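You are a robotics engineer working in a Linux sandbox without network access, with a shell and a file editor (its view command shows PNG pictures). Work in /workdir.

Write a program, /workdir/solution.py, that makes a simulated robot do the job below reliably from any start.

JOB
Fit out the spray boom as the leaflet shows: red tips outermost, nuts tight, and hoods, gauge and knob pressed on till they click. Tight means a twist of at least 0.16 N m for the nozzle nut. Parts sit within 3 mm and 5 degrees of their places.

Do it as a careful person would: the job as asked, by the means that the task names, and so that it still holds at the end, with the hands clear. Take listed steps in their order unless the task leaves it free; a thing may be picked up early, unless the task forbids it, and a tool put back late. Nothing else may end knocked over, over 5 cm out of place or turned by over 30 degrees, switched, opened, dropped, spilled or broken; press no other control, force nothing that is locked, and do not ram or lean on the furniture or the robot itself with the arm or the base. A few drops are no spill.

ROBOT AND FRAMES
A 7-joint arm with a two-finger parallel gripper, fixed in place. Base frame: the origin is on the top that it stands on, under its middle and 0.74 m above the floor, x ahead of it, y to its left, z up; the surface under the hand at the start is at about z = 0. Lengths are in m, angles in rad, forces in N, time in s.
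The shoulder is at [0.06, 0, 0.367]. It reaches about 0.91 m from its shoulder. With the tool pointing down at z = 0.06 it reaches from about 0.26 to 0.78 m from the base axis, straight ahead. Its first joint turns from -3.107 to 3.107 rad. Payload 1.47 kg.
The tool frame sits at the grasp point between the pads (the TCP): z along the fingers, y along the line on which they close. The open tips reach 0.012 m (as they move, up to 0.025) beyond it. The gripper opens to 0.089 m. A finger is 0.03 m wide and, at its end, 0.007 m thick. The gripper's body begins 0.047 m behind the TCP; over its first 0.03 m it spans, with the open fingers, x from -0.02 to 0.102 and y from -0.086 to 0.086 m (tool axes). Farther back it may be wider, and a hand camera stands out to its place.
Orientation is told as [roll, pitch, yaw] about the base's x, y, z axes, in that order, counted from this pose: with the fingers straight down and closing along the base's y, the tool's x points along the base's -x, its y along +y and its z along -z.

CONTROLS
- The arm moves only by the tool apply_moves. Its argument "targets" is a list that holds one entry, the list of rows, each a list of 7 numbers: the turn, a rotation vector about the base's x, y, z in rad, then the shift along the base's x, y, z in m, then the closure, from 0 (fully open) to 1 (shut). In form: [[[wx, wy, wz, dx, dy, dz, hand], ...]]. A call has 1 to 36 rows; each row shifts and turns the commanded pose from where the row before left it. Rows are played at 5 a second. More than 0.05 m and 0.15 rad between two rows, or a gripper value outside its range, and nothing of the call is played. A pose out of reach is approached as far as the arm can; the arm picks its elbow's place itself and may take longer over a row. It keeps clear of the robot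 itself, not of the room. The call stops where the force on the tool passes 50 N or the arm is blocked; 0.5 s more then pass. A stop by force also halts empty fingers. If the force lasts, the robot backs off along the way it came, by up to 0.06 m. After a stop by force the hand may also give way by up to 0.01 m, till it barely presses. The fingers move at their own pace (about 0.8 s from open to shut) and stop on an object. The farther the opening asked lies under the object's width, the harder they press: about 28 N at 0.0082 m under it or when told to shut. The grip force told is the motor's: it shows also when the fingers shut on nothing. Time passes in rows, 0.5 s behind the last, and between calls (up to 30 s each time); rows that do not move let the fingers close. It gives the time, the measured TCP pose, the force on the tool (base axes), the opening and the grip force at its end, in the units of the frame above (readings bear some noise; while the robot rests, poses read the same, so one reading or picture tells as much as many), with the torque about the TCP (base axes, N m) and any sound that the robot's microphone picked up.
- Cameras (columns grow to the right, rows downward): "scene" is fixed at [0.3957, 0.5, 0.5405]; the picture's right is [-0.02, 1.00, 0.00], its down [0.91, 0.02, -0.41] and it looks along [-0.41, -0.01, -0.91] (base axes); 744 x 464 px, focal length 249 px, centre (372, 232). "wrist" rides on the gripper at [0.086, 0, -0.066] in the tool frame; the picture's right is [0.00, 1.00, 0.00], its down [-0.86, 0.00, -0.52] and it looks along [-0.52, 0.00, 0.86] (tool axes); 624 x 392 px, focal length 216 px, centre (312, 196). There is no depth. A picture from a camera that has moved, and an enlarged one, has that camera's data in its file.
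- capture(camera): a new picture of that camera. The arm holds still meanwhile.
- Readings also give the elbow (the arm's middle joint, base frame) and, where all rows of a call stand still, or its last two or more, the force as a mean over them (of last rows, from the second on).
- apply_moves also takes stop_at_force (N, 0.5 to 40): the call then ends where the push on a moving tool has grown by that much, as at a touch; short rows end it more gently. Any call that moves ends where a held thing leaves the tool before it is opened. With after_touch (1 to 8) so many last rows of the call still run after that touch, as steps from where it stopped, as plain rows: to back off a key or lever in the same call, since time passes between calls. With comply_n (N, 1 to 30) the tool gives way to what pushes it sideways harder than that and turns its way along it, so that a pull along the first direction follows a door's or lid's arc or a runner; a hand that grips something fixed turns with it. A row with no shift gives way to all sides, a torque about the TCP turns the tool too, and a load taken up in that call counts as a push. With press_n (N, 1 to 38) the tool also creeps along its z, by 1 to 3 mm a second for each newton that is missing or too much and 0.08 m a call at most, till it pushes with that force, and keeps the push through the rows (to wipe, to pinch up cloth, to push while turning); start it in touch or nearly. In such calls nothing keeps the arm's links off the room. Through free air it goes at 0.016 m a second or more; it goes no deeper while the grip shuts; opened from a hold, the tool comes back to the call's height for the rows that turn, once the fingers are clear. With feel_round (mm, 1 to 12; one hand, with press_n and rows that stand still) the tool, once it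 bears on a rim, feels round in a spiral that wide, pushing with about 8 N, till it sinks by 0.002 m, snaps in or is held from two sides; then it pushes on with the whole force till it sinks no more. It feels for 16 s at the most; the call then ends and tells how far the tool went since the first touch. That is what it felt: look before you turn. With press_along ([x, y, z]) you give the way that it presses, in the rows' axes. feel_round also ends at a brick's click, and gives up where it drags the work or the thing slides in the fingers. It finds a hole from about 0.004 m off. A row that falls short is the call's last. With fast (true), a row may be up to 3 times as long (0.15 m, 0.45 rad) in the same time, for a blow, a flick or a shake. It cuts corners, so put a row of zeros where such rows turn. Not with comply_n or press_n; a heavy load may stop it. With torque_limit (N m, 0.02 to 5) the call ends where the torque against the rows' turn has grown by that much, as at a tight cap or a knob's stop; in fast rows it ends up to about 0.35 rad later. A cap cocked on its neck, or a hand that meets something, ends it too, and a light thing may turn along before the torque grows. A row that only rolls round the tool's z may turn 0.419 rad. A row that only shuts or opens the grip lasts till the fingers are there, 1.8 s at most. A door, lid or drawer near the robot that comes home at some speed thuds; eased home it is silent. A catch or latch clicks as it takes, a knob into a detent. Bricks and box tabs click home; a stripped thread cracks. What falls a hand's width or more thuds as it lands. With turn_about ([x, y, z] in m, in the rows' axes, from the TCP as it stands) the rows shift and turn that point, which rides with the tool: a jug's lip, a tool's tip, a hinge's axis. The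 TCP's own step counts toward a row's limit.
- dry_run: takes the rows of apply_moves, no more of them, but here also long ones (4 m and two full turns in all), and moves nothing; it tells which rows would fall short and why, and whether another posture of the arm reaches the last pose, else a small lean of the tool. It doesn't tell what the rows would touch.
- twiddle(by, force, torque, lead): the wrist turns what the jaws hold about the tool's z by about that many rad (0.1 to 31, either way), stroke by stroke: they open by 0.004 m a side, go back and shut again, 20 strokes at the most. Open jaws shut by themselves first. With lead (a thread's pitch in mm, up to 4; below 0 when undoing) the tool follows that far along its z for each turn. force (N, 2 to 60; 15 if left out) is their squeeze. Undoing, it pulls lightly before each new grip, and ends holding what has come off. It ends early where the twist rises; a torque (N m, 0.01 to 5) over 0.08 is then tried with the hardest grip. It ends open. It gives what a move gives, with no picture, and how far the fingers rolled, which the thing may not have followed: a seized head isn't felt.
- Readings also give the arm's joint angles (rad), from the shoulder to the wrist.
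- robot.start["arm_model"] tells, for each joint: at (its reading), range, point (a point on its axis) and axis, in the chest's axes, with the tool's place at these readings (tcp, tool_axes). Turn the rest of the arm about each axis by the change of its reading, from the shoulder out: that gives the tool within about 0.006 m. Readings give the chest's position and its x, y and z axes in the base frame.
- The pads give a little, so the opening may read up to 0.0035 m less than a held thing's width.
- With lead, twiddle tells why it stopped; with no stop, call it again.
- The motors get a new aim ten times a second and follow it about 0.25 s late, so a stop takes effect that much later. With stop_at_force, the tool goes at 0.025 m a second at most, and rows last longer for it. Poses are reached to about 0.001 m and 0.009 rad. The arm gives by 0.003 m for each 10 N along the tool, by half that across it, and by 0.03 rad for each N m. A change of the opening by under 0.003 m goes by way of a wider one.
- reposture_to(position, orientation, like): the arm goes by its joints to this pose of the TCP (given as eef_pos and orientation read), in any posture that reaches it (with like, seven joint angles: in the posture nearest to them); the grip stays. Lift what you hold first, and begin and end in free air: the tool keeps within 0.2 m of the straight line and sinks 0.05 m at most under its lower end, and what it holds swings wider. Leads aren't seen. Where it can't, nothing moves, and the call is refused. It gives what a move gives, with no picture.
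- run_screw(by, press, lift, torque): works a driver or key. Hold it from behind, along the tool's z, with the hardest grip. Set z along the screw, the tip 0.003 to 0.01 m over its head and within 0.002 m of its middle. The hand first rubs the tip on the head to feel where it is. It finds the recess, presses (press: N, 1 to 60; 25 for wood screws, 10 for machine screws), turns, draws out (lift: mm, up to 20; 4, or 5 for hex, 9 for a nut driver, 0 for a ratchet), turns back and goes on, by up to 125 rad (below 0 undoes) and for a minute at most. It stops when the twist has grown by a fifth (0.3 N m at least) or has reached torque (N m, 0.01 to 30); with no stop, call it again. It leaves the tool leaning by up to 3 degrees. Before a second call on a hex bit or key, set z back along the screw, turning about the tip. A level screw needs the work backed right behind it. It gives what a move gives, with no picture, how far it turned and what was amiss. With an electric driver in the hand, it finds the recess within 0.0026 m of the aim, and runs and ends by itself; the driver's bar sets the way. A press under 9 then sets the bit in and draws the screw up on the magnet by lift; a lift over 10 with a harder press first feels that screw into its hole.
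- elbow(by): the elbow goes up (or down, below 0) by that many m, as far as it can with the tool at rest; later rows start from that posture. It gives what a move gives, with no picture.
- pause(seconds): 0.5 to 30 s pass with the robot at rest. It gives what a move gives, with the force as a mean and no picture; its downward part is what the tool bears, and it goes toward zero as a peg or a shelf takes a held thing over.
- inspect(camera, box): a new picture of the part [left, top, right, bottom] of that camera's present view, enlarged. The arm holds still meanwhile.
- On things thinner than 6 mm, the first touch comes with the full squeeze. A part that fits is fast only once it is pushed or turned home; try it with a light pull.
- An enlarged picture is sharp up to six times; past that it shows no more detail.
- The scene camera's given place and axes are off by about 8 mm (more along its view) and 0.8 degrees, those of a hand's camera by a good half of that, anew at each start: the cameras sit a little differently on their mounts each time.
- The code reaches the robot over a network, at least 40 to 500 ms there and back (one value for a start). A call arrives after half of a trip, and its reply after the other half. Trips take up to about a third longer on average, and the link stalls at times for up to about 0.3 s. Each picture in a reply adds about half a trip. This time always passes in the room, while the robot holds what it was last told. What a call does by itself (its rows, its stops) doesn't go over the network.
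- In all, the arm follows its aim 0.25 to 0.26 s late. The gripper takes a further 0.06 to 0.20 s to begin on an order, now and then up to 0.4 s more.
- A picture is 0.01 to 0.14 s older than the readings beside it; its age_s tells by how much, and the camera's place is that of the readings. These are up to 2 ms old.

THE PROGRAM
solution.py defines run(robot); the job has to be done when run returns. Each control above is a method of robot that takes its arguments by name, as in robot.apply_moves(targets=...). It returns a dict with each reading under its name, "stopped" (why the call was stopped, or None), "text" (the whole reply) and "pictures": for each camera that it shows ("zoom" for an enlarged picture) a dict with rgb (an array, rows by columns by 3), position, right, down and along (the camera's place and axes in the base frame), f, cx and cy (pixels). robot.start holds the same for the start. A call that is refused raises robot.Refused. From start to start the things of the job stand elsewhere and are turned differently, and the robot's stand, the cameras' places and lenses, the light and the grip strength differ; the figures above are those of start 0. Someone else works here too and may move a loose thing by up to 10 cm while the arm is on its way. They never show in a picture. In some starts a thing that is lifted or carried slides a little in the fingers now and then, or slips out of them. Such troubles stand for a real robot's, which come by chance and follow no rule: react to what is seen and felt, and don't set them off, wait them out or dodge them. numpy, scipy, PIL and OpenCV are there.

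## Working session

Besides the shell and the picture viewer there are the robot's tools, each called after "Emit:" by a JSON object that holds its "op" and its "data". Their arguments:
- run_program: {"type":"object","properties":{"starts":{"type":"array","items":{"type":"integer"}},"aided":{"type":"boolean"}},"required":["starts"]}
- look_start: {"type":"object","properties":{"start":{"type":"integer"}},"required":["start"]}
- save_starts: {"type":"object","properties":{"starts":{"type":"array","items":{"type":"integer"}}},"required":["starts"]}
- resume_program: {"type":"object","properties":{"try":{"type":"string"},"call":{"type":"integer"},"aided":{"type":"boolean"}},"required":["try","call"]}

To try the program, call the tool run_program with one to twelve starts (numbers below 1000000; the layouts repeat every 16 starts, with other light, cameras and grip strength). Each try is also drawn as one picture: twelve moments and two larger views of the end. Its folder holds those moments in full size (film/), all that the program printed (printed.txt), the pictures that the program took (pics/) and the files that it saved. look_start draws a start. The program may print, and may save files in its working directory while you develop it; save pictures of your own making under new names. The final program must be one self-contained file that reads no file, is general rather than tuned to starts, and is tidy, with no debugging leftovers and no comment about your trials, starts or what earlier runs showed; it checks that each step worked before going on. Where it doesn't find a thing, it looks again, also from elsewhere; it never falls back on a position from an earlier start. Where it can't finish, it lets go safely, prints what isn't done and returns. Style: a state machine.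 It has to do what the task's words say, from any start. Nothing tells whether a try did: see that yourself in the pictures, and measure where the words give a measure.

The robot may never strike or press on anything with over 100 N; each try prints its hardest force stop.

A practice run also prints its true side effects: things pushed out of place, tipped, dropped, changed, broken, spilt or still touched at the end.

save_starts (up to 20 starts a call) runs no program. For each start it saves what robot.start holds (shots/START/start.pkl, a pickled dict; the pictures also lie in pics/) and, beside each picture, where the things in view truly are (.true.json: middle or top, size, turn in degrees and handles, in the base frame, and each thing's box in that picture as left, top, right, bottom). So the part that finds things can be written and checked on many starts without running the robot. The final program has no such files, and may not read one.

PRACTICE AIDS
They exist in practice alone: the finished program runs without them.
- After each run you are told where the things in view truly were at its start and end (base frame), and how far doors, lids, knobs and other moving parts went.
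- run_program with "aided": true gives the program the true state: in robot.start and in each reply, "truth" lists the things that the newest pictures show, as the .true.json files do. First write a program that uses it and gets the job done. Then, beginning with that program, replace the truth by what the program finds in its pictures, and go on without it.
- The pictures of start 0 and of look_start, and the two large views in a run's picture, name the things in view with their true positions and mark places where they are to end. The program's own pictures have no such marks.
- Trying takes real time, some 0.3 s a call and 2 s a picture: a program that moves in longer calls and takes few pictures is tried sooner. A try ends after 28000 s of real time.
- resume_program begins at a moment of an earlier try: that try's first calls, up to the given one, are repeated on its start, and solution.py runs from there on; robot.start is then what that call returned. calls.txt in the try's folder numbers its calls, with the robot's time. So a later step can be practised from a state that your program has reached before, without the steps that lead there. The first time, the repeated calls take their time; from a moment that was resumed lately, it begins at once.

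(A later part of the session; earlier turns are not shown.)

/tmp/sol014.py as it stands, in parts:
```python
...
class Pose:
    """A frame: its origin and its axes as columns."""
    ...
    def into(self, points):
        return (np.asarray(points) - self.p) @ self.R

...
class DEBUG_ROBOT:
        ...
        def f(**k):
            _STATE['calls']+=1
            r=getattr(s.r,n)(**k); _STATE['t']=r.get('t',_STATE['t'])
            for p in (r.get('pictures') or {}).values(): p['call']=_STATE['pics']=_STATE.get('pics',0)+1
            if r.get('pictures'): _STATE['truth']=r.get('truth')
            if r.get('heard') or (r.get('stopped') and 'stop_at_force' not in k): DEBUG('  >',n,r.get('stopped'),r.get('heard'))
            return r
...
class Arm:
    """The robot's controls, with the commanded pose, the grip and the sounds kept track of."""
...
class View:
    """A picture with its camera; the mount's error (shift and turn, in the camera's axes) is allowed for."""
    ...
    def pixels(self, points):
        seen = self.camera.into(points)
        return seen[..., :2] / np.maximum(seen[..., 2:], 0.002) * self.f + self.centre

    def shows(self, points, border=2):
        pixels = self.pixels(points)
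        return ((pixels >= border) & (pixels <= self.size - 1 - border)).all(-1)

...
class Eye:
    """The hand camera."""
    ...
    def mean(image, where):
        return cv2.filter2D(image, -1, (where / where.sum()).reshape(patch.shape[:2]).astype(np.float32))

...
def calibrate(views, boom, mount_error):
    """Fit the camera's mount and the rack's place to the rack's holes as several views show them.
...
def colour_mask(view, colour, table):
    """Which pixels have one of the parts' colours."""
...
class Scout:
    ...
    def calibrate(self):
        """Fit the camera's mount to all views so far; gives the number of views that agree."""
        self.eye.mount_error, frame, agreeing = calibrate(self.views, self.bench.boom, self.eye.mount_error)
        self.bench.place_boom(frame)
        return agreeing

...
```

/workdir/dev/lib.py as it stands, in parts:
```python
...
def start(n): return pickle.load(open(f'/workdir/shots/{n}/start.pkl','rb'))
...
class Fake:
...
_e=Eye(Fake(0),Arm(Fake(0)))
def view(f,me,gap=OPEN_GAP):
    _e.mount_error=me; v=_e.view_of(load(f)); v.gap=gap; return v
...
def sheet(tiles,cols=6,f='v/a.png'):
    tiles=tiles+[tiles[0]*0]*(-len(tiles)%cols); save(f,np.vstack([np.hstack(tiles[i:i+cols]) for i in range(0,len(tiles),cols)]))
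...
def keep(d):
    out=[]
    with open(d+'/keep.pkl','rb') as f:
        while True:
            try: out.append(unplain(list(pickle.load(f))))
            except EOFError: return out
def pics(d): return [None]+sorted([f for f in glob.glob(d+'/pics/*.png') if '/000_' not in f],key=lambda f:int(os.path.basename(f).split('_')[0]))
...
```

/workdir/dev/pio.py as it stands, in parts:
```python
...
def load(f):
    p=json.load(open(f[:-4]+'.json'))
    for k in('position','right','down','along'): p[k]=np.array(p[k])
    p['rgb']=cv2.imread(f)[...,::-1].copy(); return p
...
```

```bash
cd /workdir; cat > dev/t16.py <<'E'
from lib import *
K=keep('runs/015_start7'); V=[e for e in K if e[1]=='view']; F=pics('runs/015_start7')
for e in V[:12]:
    t=View(load(F[e[2]])).told
    print('in reading',(e[3].into(t.p)*1e3).round(2),Rot.from_matrix(e[3].R.T@t.R@_e.mount.R.T if False else e[3].R.T@t.R).as_euler('xyz').round(4),'in aim',(e[5].into(t.p)*1e3).round(2))
for n in (0,7,38,1,2,3):
    r=Fake(n); e=Eye(r,Arm(r)); print(n,e.mount.p*1e3,Rot.from_matrix(e.mount.R).as_euler('xyz'))
print(open(F[8][:-3]+'json').read())
E
python dev/t16.py
```

```text
in reading [ 85.63   0.64 -65.77] [-0.5443 -0.0018  1.5711] in aim [ 85.59   0.18 -65.4 ]
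in reading [ 85.72  -0.22 -65.7 ] [-0.5431 -0.0032  1.5708] in aim [ 85.91  -0.49 -65.7 ]
in reading [ 86.48  -0.95 -65.77] [-0.5403 -0.0002  1.5703] in aim [ 86.83  -0.69 -65.3 ]
in reading [ 87.32   0.06 -65.6 ] [-0.5433  0.0018  1.5704] in aim [ 87.16   0.61 -65.6 ]
in reading [ 86.57   0.71 -65.77] [-0.5437  0.0021  1.5704] in aim [ 86.81   0.19 -65.4 ]
in reading [ 85.76   0.57 -65.8 ] [-0.5459  0.0006  1.5703] in aim [ 85.37   0.42 -66.  ]
in reading [ 86.05  -0.72 -65.9 ] [-0.5437 -0.0019  1.5697] in aim [ 86.18  -0.02 -65.8 ]
in reading [ 87.11  -0.73 -65.8 ] [-0.5412  0.0004  1.5716] in aim [ 86.77  -1.03 -65.6 ]
in reading [ 86.89   0.12 -66.41] [-0.5417  0.0008  1.5712] in aim [ 86.88   0.22 -66.7 ]
in reading [ 86.64   0.36 -66.15] [-0.5459  0.0015  1.5706] in aim [ 86.37   0.23 -66.4 ]
in reading [ 85.9    0.47 -65.93] [-0.5462 -0.001   1.5716] in aim [ 85.47   0.25 -66.1 ]
in reading [ 86.    -0.01 -65.96] [-0.5444 -0.0028  1.5726] in aim [ 85.55   0.13 -66.2 ]
0 [ 86.2  -0.4 -65.8] [-0.5435 -0.0019  1.5703]
7 [ 85.9984   0.872  -65.8   ] [-0.5454 -0.0006  1.5722]
38 [ 87.1   0.1 -65.8] [-0.5421 -0.0012  1.5707]
1 [ 87.3  -0.1 -66. ] [-0.5441  0.0009  1.5694]
2 [ 87.2   0.7 -65.8] [-0.5436  0.001   1.5722]
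3 [ 85.8  -0.2 -65.6] [-0.5451 -0.0005  1.57  ]
{"position": [0.6235, -0.1916, 0.1843], "right": [-0.3251, -0.9457, -0.0002], "down": [-0.8101, 0.2784, 0.5161], "along": [-0.488, 0.168, -0.8566], "f": 215.5, "cx": 312.0, "cy": 196.0, "age_s": 0.038}
```

```bash
cd /workdir; cat > dev/t16.py <<'E'
from lib import *
K=keep('runs/015_start7'); V=[e for e in K if e[1]=='view']; F=pics('runs/015_start7')
T=[View(load(F[e[2]])).told for e in V]
m=np.mean([e[3].into(t.p) for e,t in zip(V,T)],0); M=Rot.from_matrix([e[3].R.T@t.R for e,t in zip(V,T)]).mean(); print(m*1e3,M.as_euler('xyz'))
M=Rot.from_euler('xyz',[M.as_euler('xyz')[0],0,np.pi/2]).as_matrix(); m[1]=0
for e,t in list(zip(V,T))[::2]:
    R=t.R@M.T; p=t.p-R@m
    print(e[3].p,'cam-read',((p-e[3].p)*1e3).round(2),(Rot.from_matrix(R@e[3].R.T).as_rotvec()*1e3).round(1),'cam-aim',((p-e[5].p)*1e3).round(2),(Rot.from_matrix(R@e[5].R.T).as_rotvec()*1e3).round(1))
for n in sorted(map(int,os.listdir('shots')),key=lambda n:n%16)[:20]:
    r=Fake(n); a=Arm(r).pose; t=View(r.start['pictures']['wrist']).told; R=t.R@M.T; p=t.p-R@m
    print(n,a.p,((p-a.p)*1e3).round(2),(Rot.from_matrix(R@a.R.T).as_rotvec()*1e3).round(1),r.start['orientation'])
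E
python dev/t16.py
```

```text
[ 86.449    0.0502 -65.9002] [-0.5436 -0.0002  1.5709]
[ 0.5413 -0.1643  0.1188] cam-read [ 0.73  0.67 -0.07] [-1.6 -1.1 -0.3] cam-aim [ 0.94  0.57 -0.27] [ 0.8 -2.6  2. ]
[ 0.5413 -0.1643  0.1187] cam-read [ 0.54  0.79 -0.42] [-0.9 -3.2  0.5] cam-aim [ 0.74  0.7  -0.72] [-0.2 -1.3 -2.2]
[ 0.5407 -0.1644  0.1188] cam-read [ 0.61  0.66 -0.11] [ 1.2 -1.7  0.4] cam-aim [ 0.21  0.46 -0.31] [ 1.  -4.5 -0. ]
[ 0.3806 -0.1644  0.1189] cam-read [0.82 0.24 0.01] [-0.3 -1.9  1.1] cam-aim [ 0.32  0.22 -0.09] [-0.3 -1.9 -1.4]
[ 0.3811 -0.1643  0.1192] cam-read [0.49 0.32 0.35] [ 0.9 -1.9 -0.4] cam-aim [0.49 0.4  0.55] [ 0.2 -4.  -3.7]
[ 0.5414 -0.1642  0.164 ] cam-read [0.63 0.48 0.25] [-0.4 -2.7 -0.8] cam-aim [0.94 0.48 0.25] [ 1.1 -0.4 -0.5]
[ 0.541  -0.1644  0.1636] cam-read [ 0.59  0.52 -0.13] [ 0.7 -1.2 -0.1] cam-aim [ 0.5   0.33 -0.53] [-2.5 -4.3 -0.8]
[ 0.5411 -0.1643  0.1642] cam-read [0.49 0.81 0.14] [-0.8 -0.7 -0.7] cam-aim [0.49 0.71 0.34] [ 4.  -1.8  0.8]
[ 0.3807 -0.1642  0.1641] cam-read [ 0.6   0.51 -0.17] [-0.6 -1.5  0.8] cam-aim [ 0.2   0.69 -0.07] [ 1.7 -5.  -4.7]
[ 0.3813 -0.1641  0.1641] cam-read [ 0.6  0.5 -0.2] [-0.6 -1.5 -0. ] cam-aim [ 0.81  0.78 -0.1 ] [ 1.  -5.7  2.7]
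[ 0.5412 -0.1647  0.2642] cam-read [0.49 0.39 0.2 ] [-1.7 -1.6  0.4] cam-aim [ 0.59 -0.1   0.4 ] [-1.7 -1.6  0.7]
[ 0.5413 -0.1638  0.2643] cam-read [ 0.5   0.42 -0.01] [ 0.2 -1.7  0.1] cam-aim [0.7  0.83 0.29] [-2.3 -3.  -0.6]
[ 0.5411 -0.1646  0.2638] cam-read [0.41 0.39 0.19] [-1.4 -1.3 -1.1] cam-aim [ 0.41 -0.   -0.01] [ 2.7 -3.  -1.5]
[ 0.3816 -0.1644  0.2637] cam-read [0.47 0.45 0.11] [ 0.2 -1.9 -1.3] cam-aim [ 0.98  0.42 -0.19] [ 3.2 -2.5 -2.8]
[ 0.3812 -0.1643  0.2636] cam-read [0.42 0.6  0.25] [-1.1 -2.1 -0.3] cam-aim [ 0.52  0.67 -0.15] [-1.1 -2.1  0.4]
48 [0.4657 0.202  0.3688] [-0.85 -0.14 -0.03] [ 1.4 -1.1  0.9] [-0.002, -0.002, -0.002]
0 [0.0311 0.4586 0.2979] [ 0.24 -0.48 -0.11] [-1.9  0.1  0.5] [0.0, 0.0, 0.0]
32 [0.0168 0.36   0.2736] [ 1.07 -0.24 -0.1 ] [ 0.5  1.1 -3.1] [0.0, 0.0, 0.0]
33 [0.431  0.0039 0.3495] [-0.06  0.36 -0.01] [-0.4  0.2 -1.3] [0.0, 0.0, 0.0]
1 [0.4581 0.0665 0.2642] [-0.82  0.07  0.14] [ 0.9 -0.5  1.4] [0.0, 0.0, 0.0]
2 [0.2618 0.3412 0.3602] [-0.75  0.64 -0.1 ] [ 1.   0.  -1.4] [0.0, 0.0, 0.0]
34 [0.3907 0.0252 0.355 ] [-0.85 -0.02 -0.23] [-0.6  1.5  0.2] [0.0, 0.0, 0.0]
3 [0.4386 0.2634 0.3709] [ 0.75 -0.16 -0.17] [-0.5 -1.5  0.8] [0.0, 0.0, 0.0]
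35 [0.4628 0.0022 0.273 ] [-0.79 -0.79 -0.33] [-0.2 -0.9 -1. ] [0.0, 0.0, 0.0]
19 [ 0.5184 -0.1293  0.2646] [-0.18 -0.92 -0.33] [-1.2  2.4 -1.3] [0.0, -0.002, 0.002]
36 [0.4536 0.0924 0.3045] [0.19 0.6  0.05] [-0.  -0.6 -0. ] [0.0, 0.0, 0.0]
4 [ 0.4334 -0.1624  0.3054] [-0.7  -0.24  0.17] [ 0.5 -0.8  1.5] [0.0, 0.0, 0.0]
5 [ 0.4628 -0.0014  0.3026] [ 0.27 -0.49 -0.1 ] [-0.9  1.2 -0.3] [0.0, 0.0, 0.0]
37 [0.44   0.0181 0.3185] [0.65 0.07 0.  ] [ 1.4 -0.   0.9] [0.0, 0.0, 0.0]
6 [0.46   0.0513 0.3261] [ 0.12 -0.9  -0.24] [ 0.4  0.5 -1.5] [0.0, 0.0, 0.0]
38 [ 0.3182 -0.2163  0.3208] [-0.75  0.03 -0.23] [-1.2  1.5  0.1] [0.0, 0.0, 0.0]
39 [ 0.4762 -0.2413  0.2941] [0.8  0.21 0.34] [-1.   0.7  2. ] [0.0, 0.0, 0.0]
23 [ 0.4179 -0.2377  0.2938] [-0.12  0.59  0.04] [ 0.7 -0.5  0.5] [0.0, 0.0, 0.0]
7 [ 0.3783 -0.3248  0.3474] [0.57 0.71 0.05] [-0.6 -1.8 -1.4] [0.0, 0.0, 0.002]
8 [0.2396 0.4422 0.3474] [ 0.93  0.33 -0.22] [ 1.4  0.3 -1.9] [0.0, 0.0, 0.0]
```

```bash
cd /workdir; cat > dev/t17.py <<'E'
from lib import *
import lib
K=keep('runs/015_start7'); V=[e for e in K if e[1]=='view']; F=pics('runs/015_start7'); _,_,B,me=[e for e in K if e[1]=='cal'][0]
m=np.array([.0864,0,-.0659]); M=Rot.from_euler('xyz',[-.5436,0,np.pi/2]).as_matrix()
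def dbg(_,x,r): print(x,np.mean([b for a,b in r]).round(3),np.max([b for a,b in r]))
lib.DEBUG=dbg
def run(f):
    vs=[view(F[e[2]],me) for e in V]
    for v,e in zip(vs,V):
        R=v.told.R@M.T; p=v.told.p-R@m; p,R=f(p,R,e[3],e[5]); v.told=Pose(p+R@m,R@M)
    calibrate(vs,B.boom,me)
run(lambda p,R,r,a:(p,R)); run(lambda p,R,r,a:(r.p,r.R)); run(lambda p,R,r,a:(r.p,R)); run(lambda p,R,r,a:(p,r.R)); run(lambda p,R,r,a:(a.p,a.R))
run(lambda p,R,r,a:(p,Rot.from_rotvec([.0005,.0017,0]).as_matrix()@R))
run(lambda p,R,r,a:(r.p,Rot.from_rotvec([.0005,.0017,0]).as_matrix()@R))
run(lambda p,R,r,a:(r.p,Rot.from_rotvec([-.0005,-.0017,0]).as_matrix()@r.R))
E
python dev/t17.py
```

```text
[    7.31    -0.1     -3.34    -3.34    -0.62   -11.72   381.    -279.35 -1571.29] 0.112 0.26
[    7.2     -0.31    -3.39    -3.91    -0.46   -11.06   379.92  -279.73 -1572.44] 0.122 0.34
[    7.18     0.01    -3.32    -2.67    -0.31   -10.84   380.29  -279.82 -1572.04] 0.12 0.25
[    7.19    -0.11    -3.34    -3.38    -0.06   -12.56   380.72  -279.3  -1570.94] 0.126 0.34
[    7.14     0.23    -3.28    -1.23    -0.01   -10.05   379.81  -279.7  -1571.66] 0.244 0.66
[    7.2     -0.22    -3.35    -3.8     -0.12   -12.05   380.72  -279.3  -1571.09] 0.093 0.16
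[    7.24    -0.15    -3.34    -3.29    -0.52   -11.14   379.99  -279.74 -1572.02] 0.093 0.3
[    7.5     -0.25    -3.32    -3.54    -1.76   -11.19   380.22  -279.83 -1572.25] 0.133 0.36
```

```bash
cd /workdir
grep -n 'TROUBLE' runs/014_start38/log.txt | cut -c1-150; grep -B9 -A3 'TROUBLE.*between' runs/014_start38/log.txt | grep -v == | cut -c1-200;  grep -B8 -A2 'TROUBLE Slip' runs/014_start0/log.txt | grep -v == | cut -c1-250; grep '^\[348' runs/014_start0/log.txt | cut -c1-150 | uniq -c; grep 'PLAN knob\|fit knob' runs/014_start38/log.txt | cut -c1-150; grep 'twiddle' runs/014_start38/log.txt | cut -c1-250
```

```text
359:[516 808] TROUBLE Unable('the part is not between the fingers') [0.783  0.0158 0.03  ] 0.0221
587:[783 1302] TROUBLE Unable('no clear way for the arm') [ 0.2227 -0.0502  0.0836] 0.0484
603:[806 1340] TROUBLE Unable('no clear way for the arm') [ 0.2017 -0.172   0.0891] 0.0361
[505 796] fit nut 2 [0.7846 0.0151 0.0105] 0.8935 err [-1.4  0.1 -0.5] tilt 0/0
[505 796] plan nut 0.4041
[505 796] PLAN nut -> nozzle 3 tilt 0->0 slant 6 foot [-1.1  0.   5.9] hc 0.05 lean 6 play 12 cost 0.01
[510 801] fit nut 1 [0.7849 0.0151 0.0105] 0.848 err [-1.1  0.1 -0.5] tilt 0/0
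[515 807] pick miss [ 0.0574  0.8161 -0.7643]
[516 808] gap 0.0221 0.028 [ 0.1574  0.7161 -0.6643]
[516 808] TROUBLE Unable('the part is not between the fingers') [0.783  0.0158 0.03  ] 0.0221
[516 808] !! pick nut Unable('the part is not between the fingers')
[284 366] plan blue tip 1.8747
[284 366] PLAN blue tip -> nozzle 2 tilt 0->0 slant 0 foot [-11.    0.   11.8] hc 1.47 lean 0 play 12 cost 0.27
[290 379] fit blue tip 1 [0.3324 0.005  0.01  ] 0.8608 err [ 0.4 -1.   0. ] tilt 0/0
[295 386] pick miss [-0.2221 -0.2093  0.4313]
[296 388] gap 0.0122 0.012 [-0.1221  0.0907 -0.3687]
[297 390]   > apply_moves stopped in row 7: the held thing left the tool; the commanded pose is now the measured one None
[297 390] TROUBLE Slipped() [ 0.331  -0.0055  0.0864] 0.0059
[297 390] !! pick blue tip Slipped()
      1 [348 457] fit blue tip 2 [0.3153 0.0073 0.01  ] 0.4324 err [ 2.3 -0.7  2. ] tilt 0/104
      1 [348 457] fit blue tip 2 [0.3134 0.0075 0.0072] 0.6827 err [ 0.4 -0.5 -0.8] tilt 103/104
      1 [348 457] == plan
     29 [348 457] plan blue tip inf
      1 [348 457] TROUBLE Unable('no way to grip the part') [0.3263 0.0069 0.1524] 0.0018
      1 [348 457] !! plan blue tip Unable('no way to grip the part')
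      1 [348 457] == recover
[782 1293] fit knob 2 [ 0.2037 -0.1706  0.01  ] 0.7456 
[782 1293] PLAN knob -> tap tilt 0->0 slant -18 foot [10.9  0.  10.7] hc 0.63 lean 18 play 12 cost 2.14
[794 1318] fit knob 2 [ 0.2036 -0.1706  0.01  ] 0.7316 
[794 1318] PLAN knob -> tap tilt 0->0 slant -18 foot [15.9  0.  13.2] hc 1.42 lean 18 play 12 cost 2.10
[799 1330] fit knob 1 [ 0.2039 -0.1704  0.01  ] 0.6805 
[823 1363] fit knob 2 [ 0.0839 -0.3403  0.01  ] 0.7311 err [-1.1 -0.3  0. ] tilt 0/0
[823 1363] PLAN knob -> tap tilt 0->0 slant 0 foot [0.  0.  8.5] hc 0.08 lean 0 play 12 cost 0.00
[828 1366] fit knob 1 [ 0.0841 -0.3407  0.01  ] 0.7439 err [-0.9 -0.7  0. ] tilt 0/0
[847 1394] fit knob 1 [ 0.4142 -0.1613  0.0606] 0.672 err [-2.8  2.7 -4.4] tilt 0/0
[865 1409] fit knob 1 [ 0.4161 -0.1638  0.065 ] 0.6873 err [-0.9  0.2 -0. ] tilt 0/0
[441 630]   > twiddle the twist at the wrist rose to the torque asked for None
[490 777]   > twiddle the twist at the wrist rose to the torque asked for None
[556 945]   > twiddle the twist at the wrist rose to the torque asked for None
[607 1083]   > twiddle the twist at the wrist rose to the torque asked for None
```

```bash
cd /workdir; cat > dev/t18.py <<'E'
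from lib import *
d='runs/014_start7'; K=keep(d); st=[e for e in K if e[1]=='state'][-1]; B,me,tc=st[2:5]; P=np.array([.2528,-.2605,.02])
tiles=[]
vs=[view(f,me,.002) for f in pics(d)[1:] if 'wrist' in f and int(os.path.basename(f)[:3])>255]
vs=[v for v in vs if v.shows(P,25)]; print(len(vs))
seen=[]
for v in sorted(vs,key=lambda v:np.linalg.norm(v.camera.p-P)):
    if any(np.linalg.norm(v.camera.p-s)<.02 for s in seen): continue
    seen.append(v.camera.p)
    u=v.pixels(P).astype(int); m=colour_mask(v,'white',tc); im=v.rgb.copy(); im2=im.copy(); im2[m]=(255,0,255)
    c=lambda a:cv2.resize(a[u[1]-24:u[1]+24,u[0]-24:u[0]+24],(192,192),interpolation=cv2.INTER_NEAREST)
    tiles.append(np.vstack([c(im),c(im2)])); print(B.boom.into(v.camera.p)-B.boom.into(P))
    if len(tiles)==7: break
sheet(tiles,7)
E
python dev/t18.py
```

```text
56
[-0.0253  0.0242  0.2027]
[ 0.0028 -0.0064  0.2063]
[-0.0156 -0.0684  0.2234]
[-0.0993  0.0143  0.2232]
[0.0267 0.0555 0.2521]
[-0.0743  0.1289  0.2232]
[0.1633 0.0846 0.2233]
```

View /workdir/v/a.png

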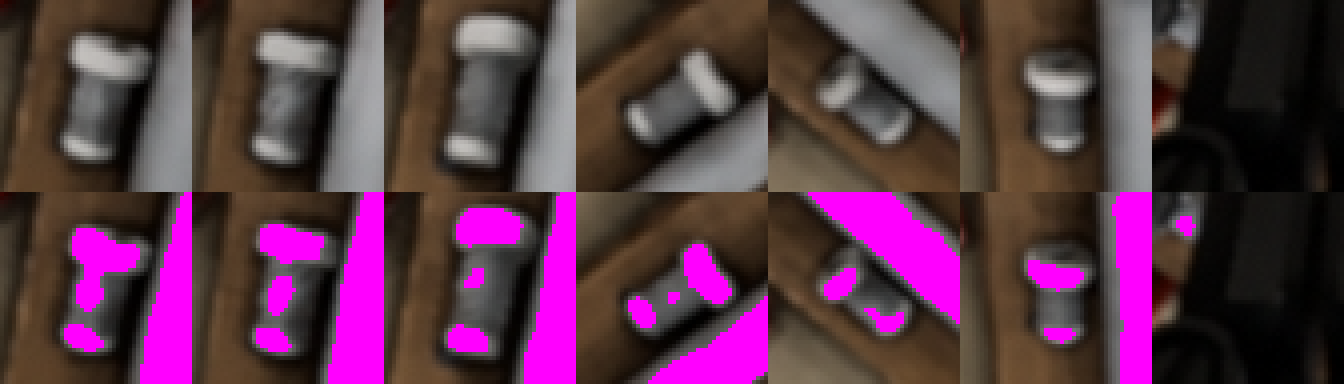

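```bash
cd /workdir && wc -l src/*.py dev/*.py
```

```text
   107 src/a_head.py
   229 src/b_world.py
   198 src/c_arm.py
   161 src/d_eye.py
   100 src/e_find.py
   113 src/f_fit.py
   106 src/g_move.py
   160 src/h_scout.py
   176 src/i_plan.py
   384 src/j_job.py
    35 dev/base.py
    34 dev/cal1.py
    43 dev/cal2.py
    53 dev/dbg.py
    12 dev/e1.py
    17 dev/e2.py
    21 dev/e3.py
    26 dev/e4.py
    39 dev/e5.py
     4 dev/e6.py
    18 dev/e7.py
    18 dev/e8.py
    21 dev/e9.py
     8 dev/ed.py
    70 dev/kin.py
    17 dev/lay.py
    18 dev/lay2.py
    52 dev/lib.py
    13 dev/m1.py
    22 dev/m2.py
    20 dev/m3.py
     9 dev/mont.py
    28 dev/pio.py
    23 dev/t1.py
    21 dev/t10.py
    20 dev/t11.py
    11 dev/t12.py
    10 dev/t13.py
     9 dev/t14.py
    12 dev/t15.py
    11 dev/t16.py
    15 dev/t17.py
    14 dev/t18.py
    26 dev/t2.py
    33 dev/t3.py
     9 dev/t4.py
    38 dev/t5.py
    17 dev/t6.py
    27 dev/t7.py
    14 dev/t8.py
    27 dev/t9.py
  2669 total
```

```bash
cd /workdir && cat src/a_head.py src/b_world.py
```

```text
"""Fit out the spray boom: strainers, tips, nuts, hoods, gauge and knob, in the leaflet's order.

The hand camera is calibrated on the holes of the parts rack, the bench is surveyed, and each part
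then runs through a state machine: choose, examine, pick, carry, fit, check.
"""
from collections import Counter
from dataclasses import dataclass, field
from functools import cache
from itertools import islice, product

import cv2
import numpy as np
from scipy.optimize import least_squares
from scipy.spatial.transform import Rotation as Rot

MM = 0.001
UP = np.array([0.0, 0.0, 1.0])
TOOL_DOWN = np.diag([-1.0, 1.0, -1.0])


# ---------------------------------------------------------------- geometry

def unit(v):
    return v / np.linalg.norm(v, axis=-1, keepdims=True)


def wrap(angle):
    return (angle + np.pi) % (2 * np.pi) - np.pi


def level(bearing):
    return np.array([np.cos(bearing), np.sin(bearing), 0.0])


def turn(axis, angle):
    return Rot.from_rotvec(np.asarray(axis, float) * angle).as_matrix()


def angle_between(a, b):
    return np.arccos(np.clip(a @ b, -1, 1))


def across(axis):
    """Two unit vectors square to the axis and to each other; the first is level."""
    first = np.cross(UP, axis)
    first = unit(first) if np.linalg.norm(first) > 1e-6 else np.array([1.0, 0.0, 0.0])
    return first, np.cross(axis, first)


def tool_axes(orientation):
    return Rot.from_euler("xyz", orientation).as_matrix() @ TOOL_DOWN


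@dataclass
class Pose:
    """A frame: its origin and its axes as columns."""
    p: np.ndarray
    R: np.ndarray

    @staticmethod
    def on_table(x, y, yaw):
        return Pose(np.array([x, y, 0.0]), turn(UP, yaw))

    @property
    def yaw(self):
        return np.arctan2(self.R[1, 0], self.R[0, 0])

    def out(self, points):
        return np.asarray(points) @ self.R.T + self.p

    def into(self, points):
        return (np.asarray(points) - self.p) @ self.R

    def shifted(self, by):
        return Pose(self.p + by, self.R)


def boxes(*rows):
    """Boxes from rows of x0, x1, y0, y1, z0, z1 in mm, as an array [box, low or high, axis]."""
    return np.sort(np.array(rows, float).reshape(-1, 3, 2), axis=2).transpose(0, 2, 1) * MM


def box_corners(box):
    return np.array([[x, y, z] for x in box[:, 0] for y in box[:, 1] for z in box[:, 2]])


def box_distance(points, solid):
    """Signed distance of each point from the nearest of the boxes."""
    gap = np.maximum(solid[:, 0] - points[:, None], points[:, None] - solid[:, 1])
    return (np.linalg.norm(np.maximum(gap, 0), axis=2) + np.minimum(gap.max(2), 0)).min(1)


def boxes_hide(eye, points, solid, margin):
    """For each point, whether its line to the eye passes through one of the boxes."""
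    slowness = 1 / (points - eye + 1e-12)
    hidden = np.zeros(len(points), bool)
    for low, high in solid:
        first, second = (low - margin - eye) * slowness, (high + margin - eye) * slowness
        hidden |= np.minimum(first, second).max(1).clip(min=0) < np.maximum(first, second).min(1).clip(max=1)
    return hidden


def box_skin(box, pitch):
    """Points on the faces of a box."""
    ticks = [np.linspace(a, b, int(np.ceil((b - a) / pitch)) + 1) for a, b in box.T]
    grid = np.stack(np.meshgrid(*ticks), -1).reshape(-1, 3)
    return grid[(np.isclose(grid, box[0]) | np.isclose(grid, box[1])).any(1)]


# ---------------------------------------------------------------- the things of the job

class Shape:
    """A round thing, given in mm. Heights run along its axis from its foot.

    sections: cone sections, each as foot height, foot radius, top height, top radius
    rims: circles that show as edges, each as height, radius
    roughness: how far its true edges may lie from these
    """

    def __init__(self, sections, rims, roughness=0.3):
        self.sections, self.rims, self.roughness = np.array(sections) * MM, np.array(rims) * MM, roughness * MM
        self.rings = self.sections.reshape(-1, 2)
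        self.height, self.radius = self.rings.max(0)
        self.span = np.hypot(self.height / 2, self.radius)

    def resting_height(self, tilt):
        """Height of its middle over a flat surface that it touches."""
        along, radius = self.rings.T
        return np.max(radius * abs(np.sin(tilt)) - (along - self.height / 2) * np.cos(tilt))


class Kind(Shape):
    """A kind of part, fitted by "push", "screw" or "snap".

    bands: where it can be gripped, each as two heights and the diameter; only the first serves for fitting
    rim, home: its foot's height over the table when it catches on its seat's rim, and when it is fitted
    tilts: the tilts in degrees at which it may be found besides upright; the first is lying on its side
    """

    def __init__(self, name, colour, count, fitting, bands, rim, home, tilts, **shape):
        super().__init__(**shape)
        self.name, self.colour, self.count, self.fitting, self.tilts = name, colour, count, fitting, np.radians(tilts)
        self.bands, self.rim, self.home = np.array(bands) * MM, rim * MM, home * MM


TIP = dict(bands=[(7.7, 16.8, 12)], rim=72, home=66.7, tilts=(104, 25, 49, 76, 150, 180),
           sections=[(0, 3.1, 5.5, 3.1), (5.5, 8.15, 7.7, 8.15), (7.7, 6, 16.8, 6), (16.8, 6, 20, 4.15)],
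           rims=[(0, 3.1), (5.5, 8.15), (7.7, 8.15), (20, 4.15), (20, 1.8)])
RED_TIP = Kind("red tip", "red", 2, "push", **TIP)
BLUE_TIP = Kind("blue tip", "blue", 2, "push", **TIP)
STRAINER = Kind("strainer", "white", 4, "push", bands=[(20.2, 25, 16.6), (1, 18, 11.2)], rim=67, home=47,
                tilts=(82, 20, 40, 60, 110, 180),
                sections=[(0, 5.6, 20.5, 5.6), (20.5, 8.4, 24.3, 8.35), (24.3, 8.35, 25, 7.5)],
                rims=[(0, 5.6), (20.5, 8.4), (24.3, 8.35), (24.2, 3.7)])
NUT = Kind("nut", "yellow", 4, "screw", bands=[(2, 20, 28)], rim=67, home=57.5,
           tilts=(90, 28, 60, 120, 152, 180), roughness=0.45,
           sections=[(0, 14.2, 20.2, 13.8), (20.2, 13.8, 21, 12.8)],
           rims=[(0, 10.4), (0, 14.2), (20.2, 13.8), (20.3, 6.25)])
HOOD = Kind("hood", "green", 4, "snap", bands=[(40, 49.7, 56), (0, 12, 38)], rim=51, home=43,
            tilts=(77, 18, 40, 60, 100, 165, 180), roughness=0.45,
            sections=[(0, 18.8, 12, 19), (12, 19, 40, 27.9), (40, 27.9, 49.7, 27.9)],
            rims=[(0, 15.8), (0, 18.8), (49.7, 27.9), (49.7, 25.6)])
GAUGE = Kind("gauge", "white", 1, "snap", bands=[(20, 35, 41.6)], rim=56.5, home=46,
             tilts=(90, 25, 50, 70, 115, 160, 180), roughness=0.45,
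             sections=[(0, 4.6, 10, 4.6), (10, 7.5, 18.9, 7.5), (18.9, 20.6, 36, 21)],
             rims=[(0, 4.6), (18.9, 20.6), (35.7, 21), (36.1, 18.7), (36.1, 1.3)])
KNOB = Kind("knob", "red", 1, "snap", bands=[(12, 20, 36.5), (0, 12, 17)], rim=64.5, home=55,
            tilts=(52, 25, 90, 155, 180), roughness=0.7,
            sections=[(0, 8.5, 12, 8.5), (12, 18.2, 20, 18.2)],
            rims=[(0, 4.6), (0, 8.5), (12, 18.2), (20, 18.2), (20.6, 3.9)])
KINDS = (STRAINER, RED_TIP, BLUE_TIP, NUT, HOOD, GAUGE, KNOB)

# The posts that take the parts; their feet are at the same height.
POST_FOOT = 0.041
SPIGOT = Shape([(0, 15.55, 10, 15.55), (10, 9.9, 24, 9.9), (24, 9.9, 26, 9)], [(26, 9), (26, 6.8), (8, 15.6)])
SOCKET = Shape([(0, 9.4, 15.4, 9.4)], [(15.2, 9.4), (14.9, 4.9)])
SPINDLE = Shape([(0, 9, 13.7, 9), (13.7, 4, 23, 3.8)], [(22.5, 3.85), (13.7, 4), (13.7, 9)])

# The boom's frame: origin on the table under the tee, x along the branch, y along the pipe.
NOZZLES = (-210, -70, 70, 210)
SEATS = {**{f"nozzle {n + 1}": (SPIGOT, 0, y) for n, y in enumerate(NOZZLES)},
         "tee": (SOCKET, 0, 0), "tap": (SPINDLE, 80, 0)}
RACK_HOLES = np.array([[-115, 52 * n, 12.7] for n in range(-4, 5)]) * MM
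RACK_BORES = np.array([7.8] * 4 + [10.3] + [12.3] * 4) * MM
PLANKS = boxes((-133, -97, -235, 235, 0, 12), (-36, 36, -260, 260, 0, 12), (36, 160, -30, 30, 0, 12),
               *[(36, 80, 225 * s, 260 * s, 0, 12) for s in (-1, 1)])
STOPS = boxes((-31, -17, -14, 14, 12, 30), (145, 160, -20, 20, 12, 34),
              *[(-28, 70, 240 * s, 255 * s, 12, 45) for s in (-1, 1)],
              *[(17 * r, 31 * r, 192 * s, 228 * s, 12, 30) for r in (-1, 1) for s in (-1, 1)])
PIPE = boxes((-10, 10, -240, 240, 12, 37), *[(-18, 18, y - 18, y + 18, 12, 41) for y in NOZZLES])
BRASS = boxes((-15, 15, -15, 15, 12, 44), (15, 145, -8, 8, 12, 36), (62, 98, -14, 14, 12, 42))
WOOD, METAL = np.concatenate([PLANKS, STOPS]), np.concatenate([PIPE, BRASS])
TABLE = boxes((-435, 440, -690, 690, -100, 100))
BACK_WALL = boxes((450, 600, -900, 900, 0, 1200))
LEAFLET_ZONE = boxes((160, 400, -400, 400, 0, 140), (230, 400, -400, 400, 0, 270))

# The leaflet's frame: origin at the middle of its lower edge, x backward, y along that edge.
LEAFLET_LEAN = np.radians(25)
LEAFLET_SHEET = boxes((0, 8, -212, 212, 0, 292))
LEAFLET_PROP = boxes((0, 190, -212, 212, 0, 8), (90, 190, -170, 170, 0, 190))

# The robot's own stand, in the base frame: plate, pedestal, mast and the arm's foot.
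STAND = boxes((-147, 135, -128, 235, 66, 100), (-110, 110, -110, 110, 0, 70),
              (-145, -70, 130, 205, 100, 1200), (-5, 125, -65, 65, 100, 115), (8, 112, -52, 52, 100, 300))


@dataclass(eq=False)
class Part:
    kind: Shape
    middle: np.ndarray
    axis: np.ndarray = field(default_factory=UP.copy)
    seat: str = None        # where it has been fitted
    measured: bool = False  # whether its pose comes from close pictures
    failures: int = 0

    def become(self, other, measured=True):
        self.kind, self.middle, self.axis, self.measured = other.kind, other.middle, other.axis, measured

    def out_of(self, frame):
        return Part(self.kind, frame.out(self.middle), frame.R @ self.axis)

    def within(self, frame):
        return Part(self.kind, frame.into(self.middle), self.axis @ frame.R)

    @property
    def tilt(self):
        return angle_between(self.axis, UP)

    def shifted(self, by):
        return Part(self.kind, self.middle + by, self.axis)

    def at(self, height):
        return self.middle + (height - self.kind.height / 2) * self.axis

    def distance(self, points):
        return round_distance(points, self.at(0), self.axis, self.kind.sections)

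    def skin(self):
        return ring_points(self.at(0), self.axis, self.kind.rings).reshape(-1, 3)


def ring_points(foot, axis, rings, count=16):
    """Points on circles round an axis, as [circle, point, xyz]."""
    angles = np.linspace(0, 2 * np.pi, count, endpoint=False)[:, None]
    first, second = across(axis)
    circle = np.cos(angles) * first + np.sin(angles) * second
    return foot + rings[:, :1, None] * axis + rings[:, 1:, None] * circle


def round_distance(points, foot, axis, sections):
    """Signed distance of each point from a stack of cone sections."""
    height = ((points - foot) @ axis)[:, None]
    out = np.linalg.norm(points - foot - height * axis, axis=1, keepdims=True)
    z0, r0, z1, r1 = sections.T
    radial = out - (r0 + (r1 - r0) * np.clip((height - z0) / (z1 - z0), 0, 1))
    axial = np.maximum(z0 - height, height - z1)
    return (np.hypot(np.maximum(radial, 0), np.maximum(axial, 0)) + np.minimum(np.maximum(radial, axial), 0)).min(1)


class Bench:
    """What is known to stand on the table."""

    def __init__(self):
        self.boom = None
        self.leaflet = None
        self.parts = []

    def place_boom(self, frame):
        self.boom = frame
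        self.parts = self.loose() + [Part(post, frame.out([x * MM, y * MM, POST_FOOT + post.height / 2]), seat=name)
                                     for name, (post, x, y) in SEATS.items()]

    def stack(self, seat):
        """A seat's post and the parts on it, in the order of their fitting."""
        return [p for p in self.parts if p.seat == seat]

    def seat(self, name, height=0.0):
        return np.array([*self.stack(name)[0].middle[:2], height])

    def shift_seat(self, name, by):
        for part in self.stack(name):
            part.middle = part.middle + by * [1, 1, 0]

    def loose(self, kind=None):
        return [p for p in self.parts if p.seat is None and kind in (None, p.kind)]

    def sheet(self):
        return Pose(self.leaflet.p, self.leaflet.R @ turn([0, 1, 0], LEAFLET_LEAN))

    def blocks(self, wood=True):
        """The angular things, as pairs of a frame and boxes in it."""
        blocks = [(Pose(np.zeros(3), np.eye(3)), STAND)]
        if self.boom:
            blocks.append((self.boom, np.concatenate([METAL, BACK_WALL] + [WOOD] * wood)))
            blocks += ([(self.sheet(), LEAFLET_SHEET), (self.leaflet, LEAFLET_PROP)] if self.leaflet
                       else [(self.boom, LEAFLET_ZONE)])
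        return blocks

    def distance(self, points, without=(), horizon=0.06):
        """Distance of each point from the nearest thing on the table, up to the horizon."""
        nearest = np.full(len(points), horizon)
        for frame, solid in self.blocks():
            inside = frame.into(points)
            near = solid[((solid[:, 0] < inside.max(0) + horizon) & (solid[:, 1] > inside.min(0) - horizon)).all(1)]
            if len(near):
                nearest = np.minimum(nearest, box_distance(inside, near))
        low, high = points.min(0), points.max(0)
        for part in self.parts:
            if part not in without and np.maximum(low - part.middle, part.middle - high).max() < horizon + part.kind.span:
                nearest = np.minimum(nearest, part.distance(points))
        return nearest

    def hides(self, eye, points, without=(), margin=0.0, wood=True):
        """For each point, whether something stands between it and the eye."""
        hidden = np.zeros(len(points), bool)
        for frame, solid in self.blocks(wood):
            hidden |= boxes_hide(frame.into(eye), frame.into(points), solid, margin)
        rays, lengths = unit(points - eye), np.linalg.norm(points - eye, axis=1)
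        for part in self.parts:
            abreast = rays @ (part.middle - eye)
            near = ~hidden & (np.sum((part.middle - eye) ** 2) - abreast ** 2 < (part.kind.span + margin) ** 2)
            if near.any() and part not in without:
                reach = np.minimum(abreast[near] + np.linspace(-1, 1, 13)[:, None] * part.kind.span, lengths[near])
                sight = eye + rays[near] * reach[..., None]
                hidden[near] = part.distance(sight.reshape(-1, 3)).reshape(reach.shape).min(0) < margin
        return hidden

    def on_table(self, points):
        return box_distance(self.boom.into(points), TABLE) < 0

    def floors(self, part):
        """The heights at which a loose part may be borne where it is."""
        heights = np.arange(0.006, 0.046, 0.006)
        column = self.boom.into(part.middle * [1, 1, 0] + np.outer(heights - MM, UP))
        widened = np.concatenate([WOOD, METAL]) + np.outer([-1, 1], [1, 1, 0]) * part.kind.span
        return [0.0, *heights[box_distance(column, widened) < 0]]
```

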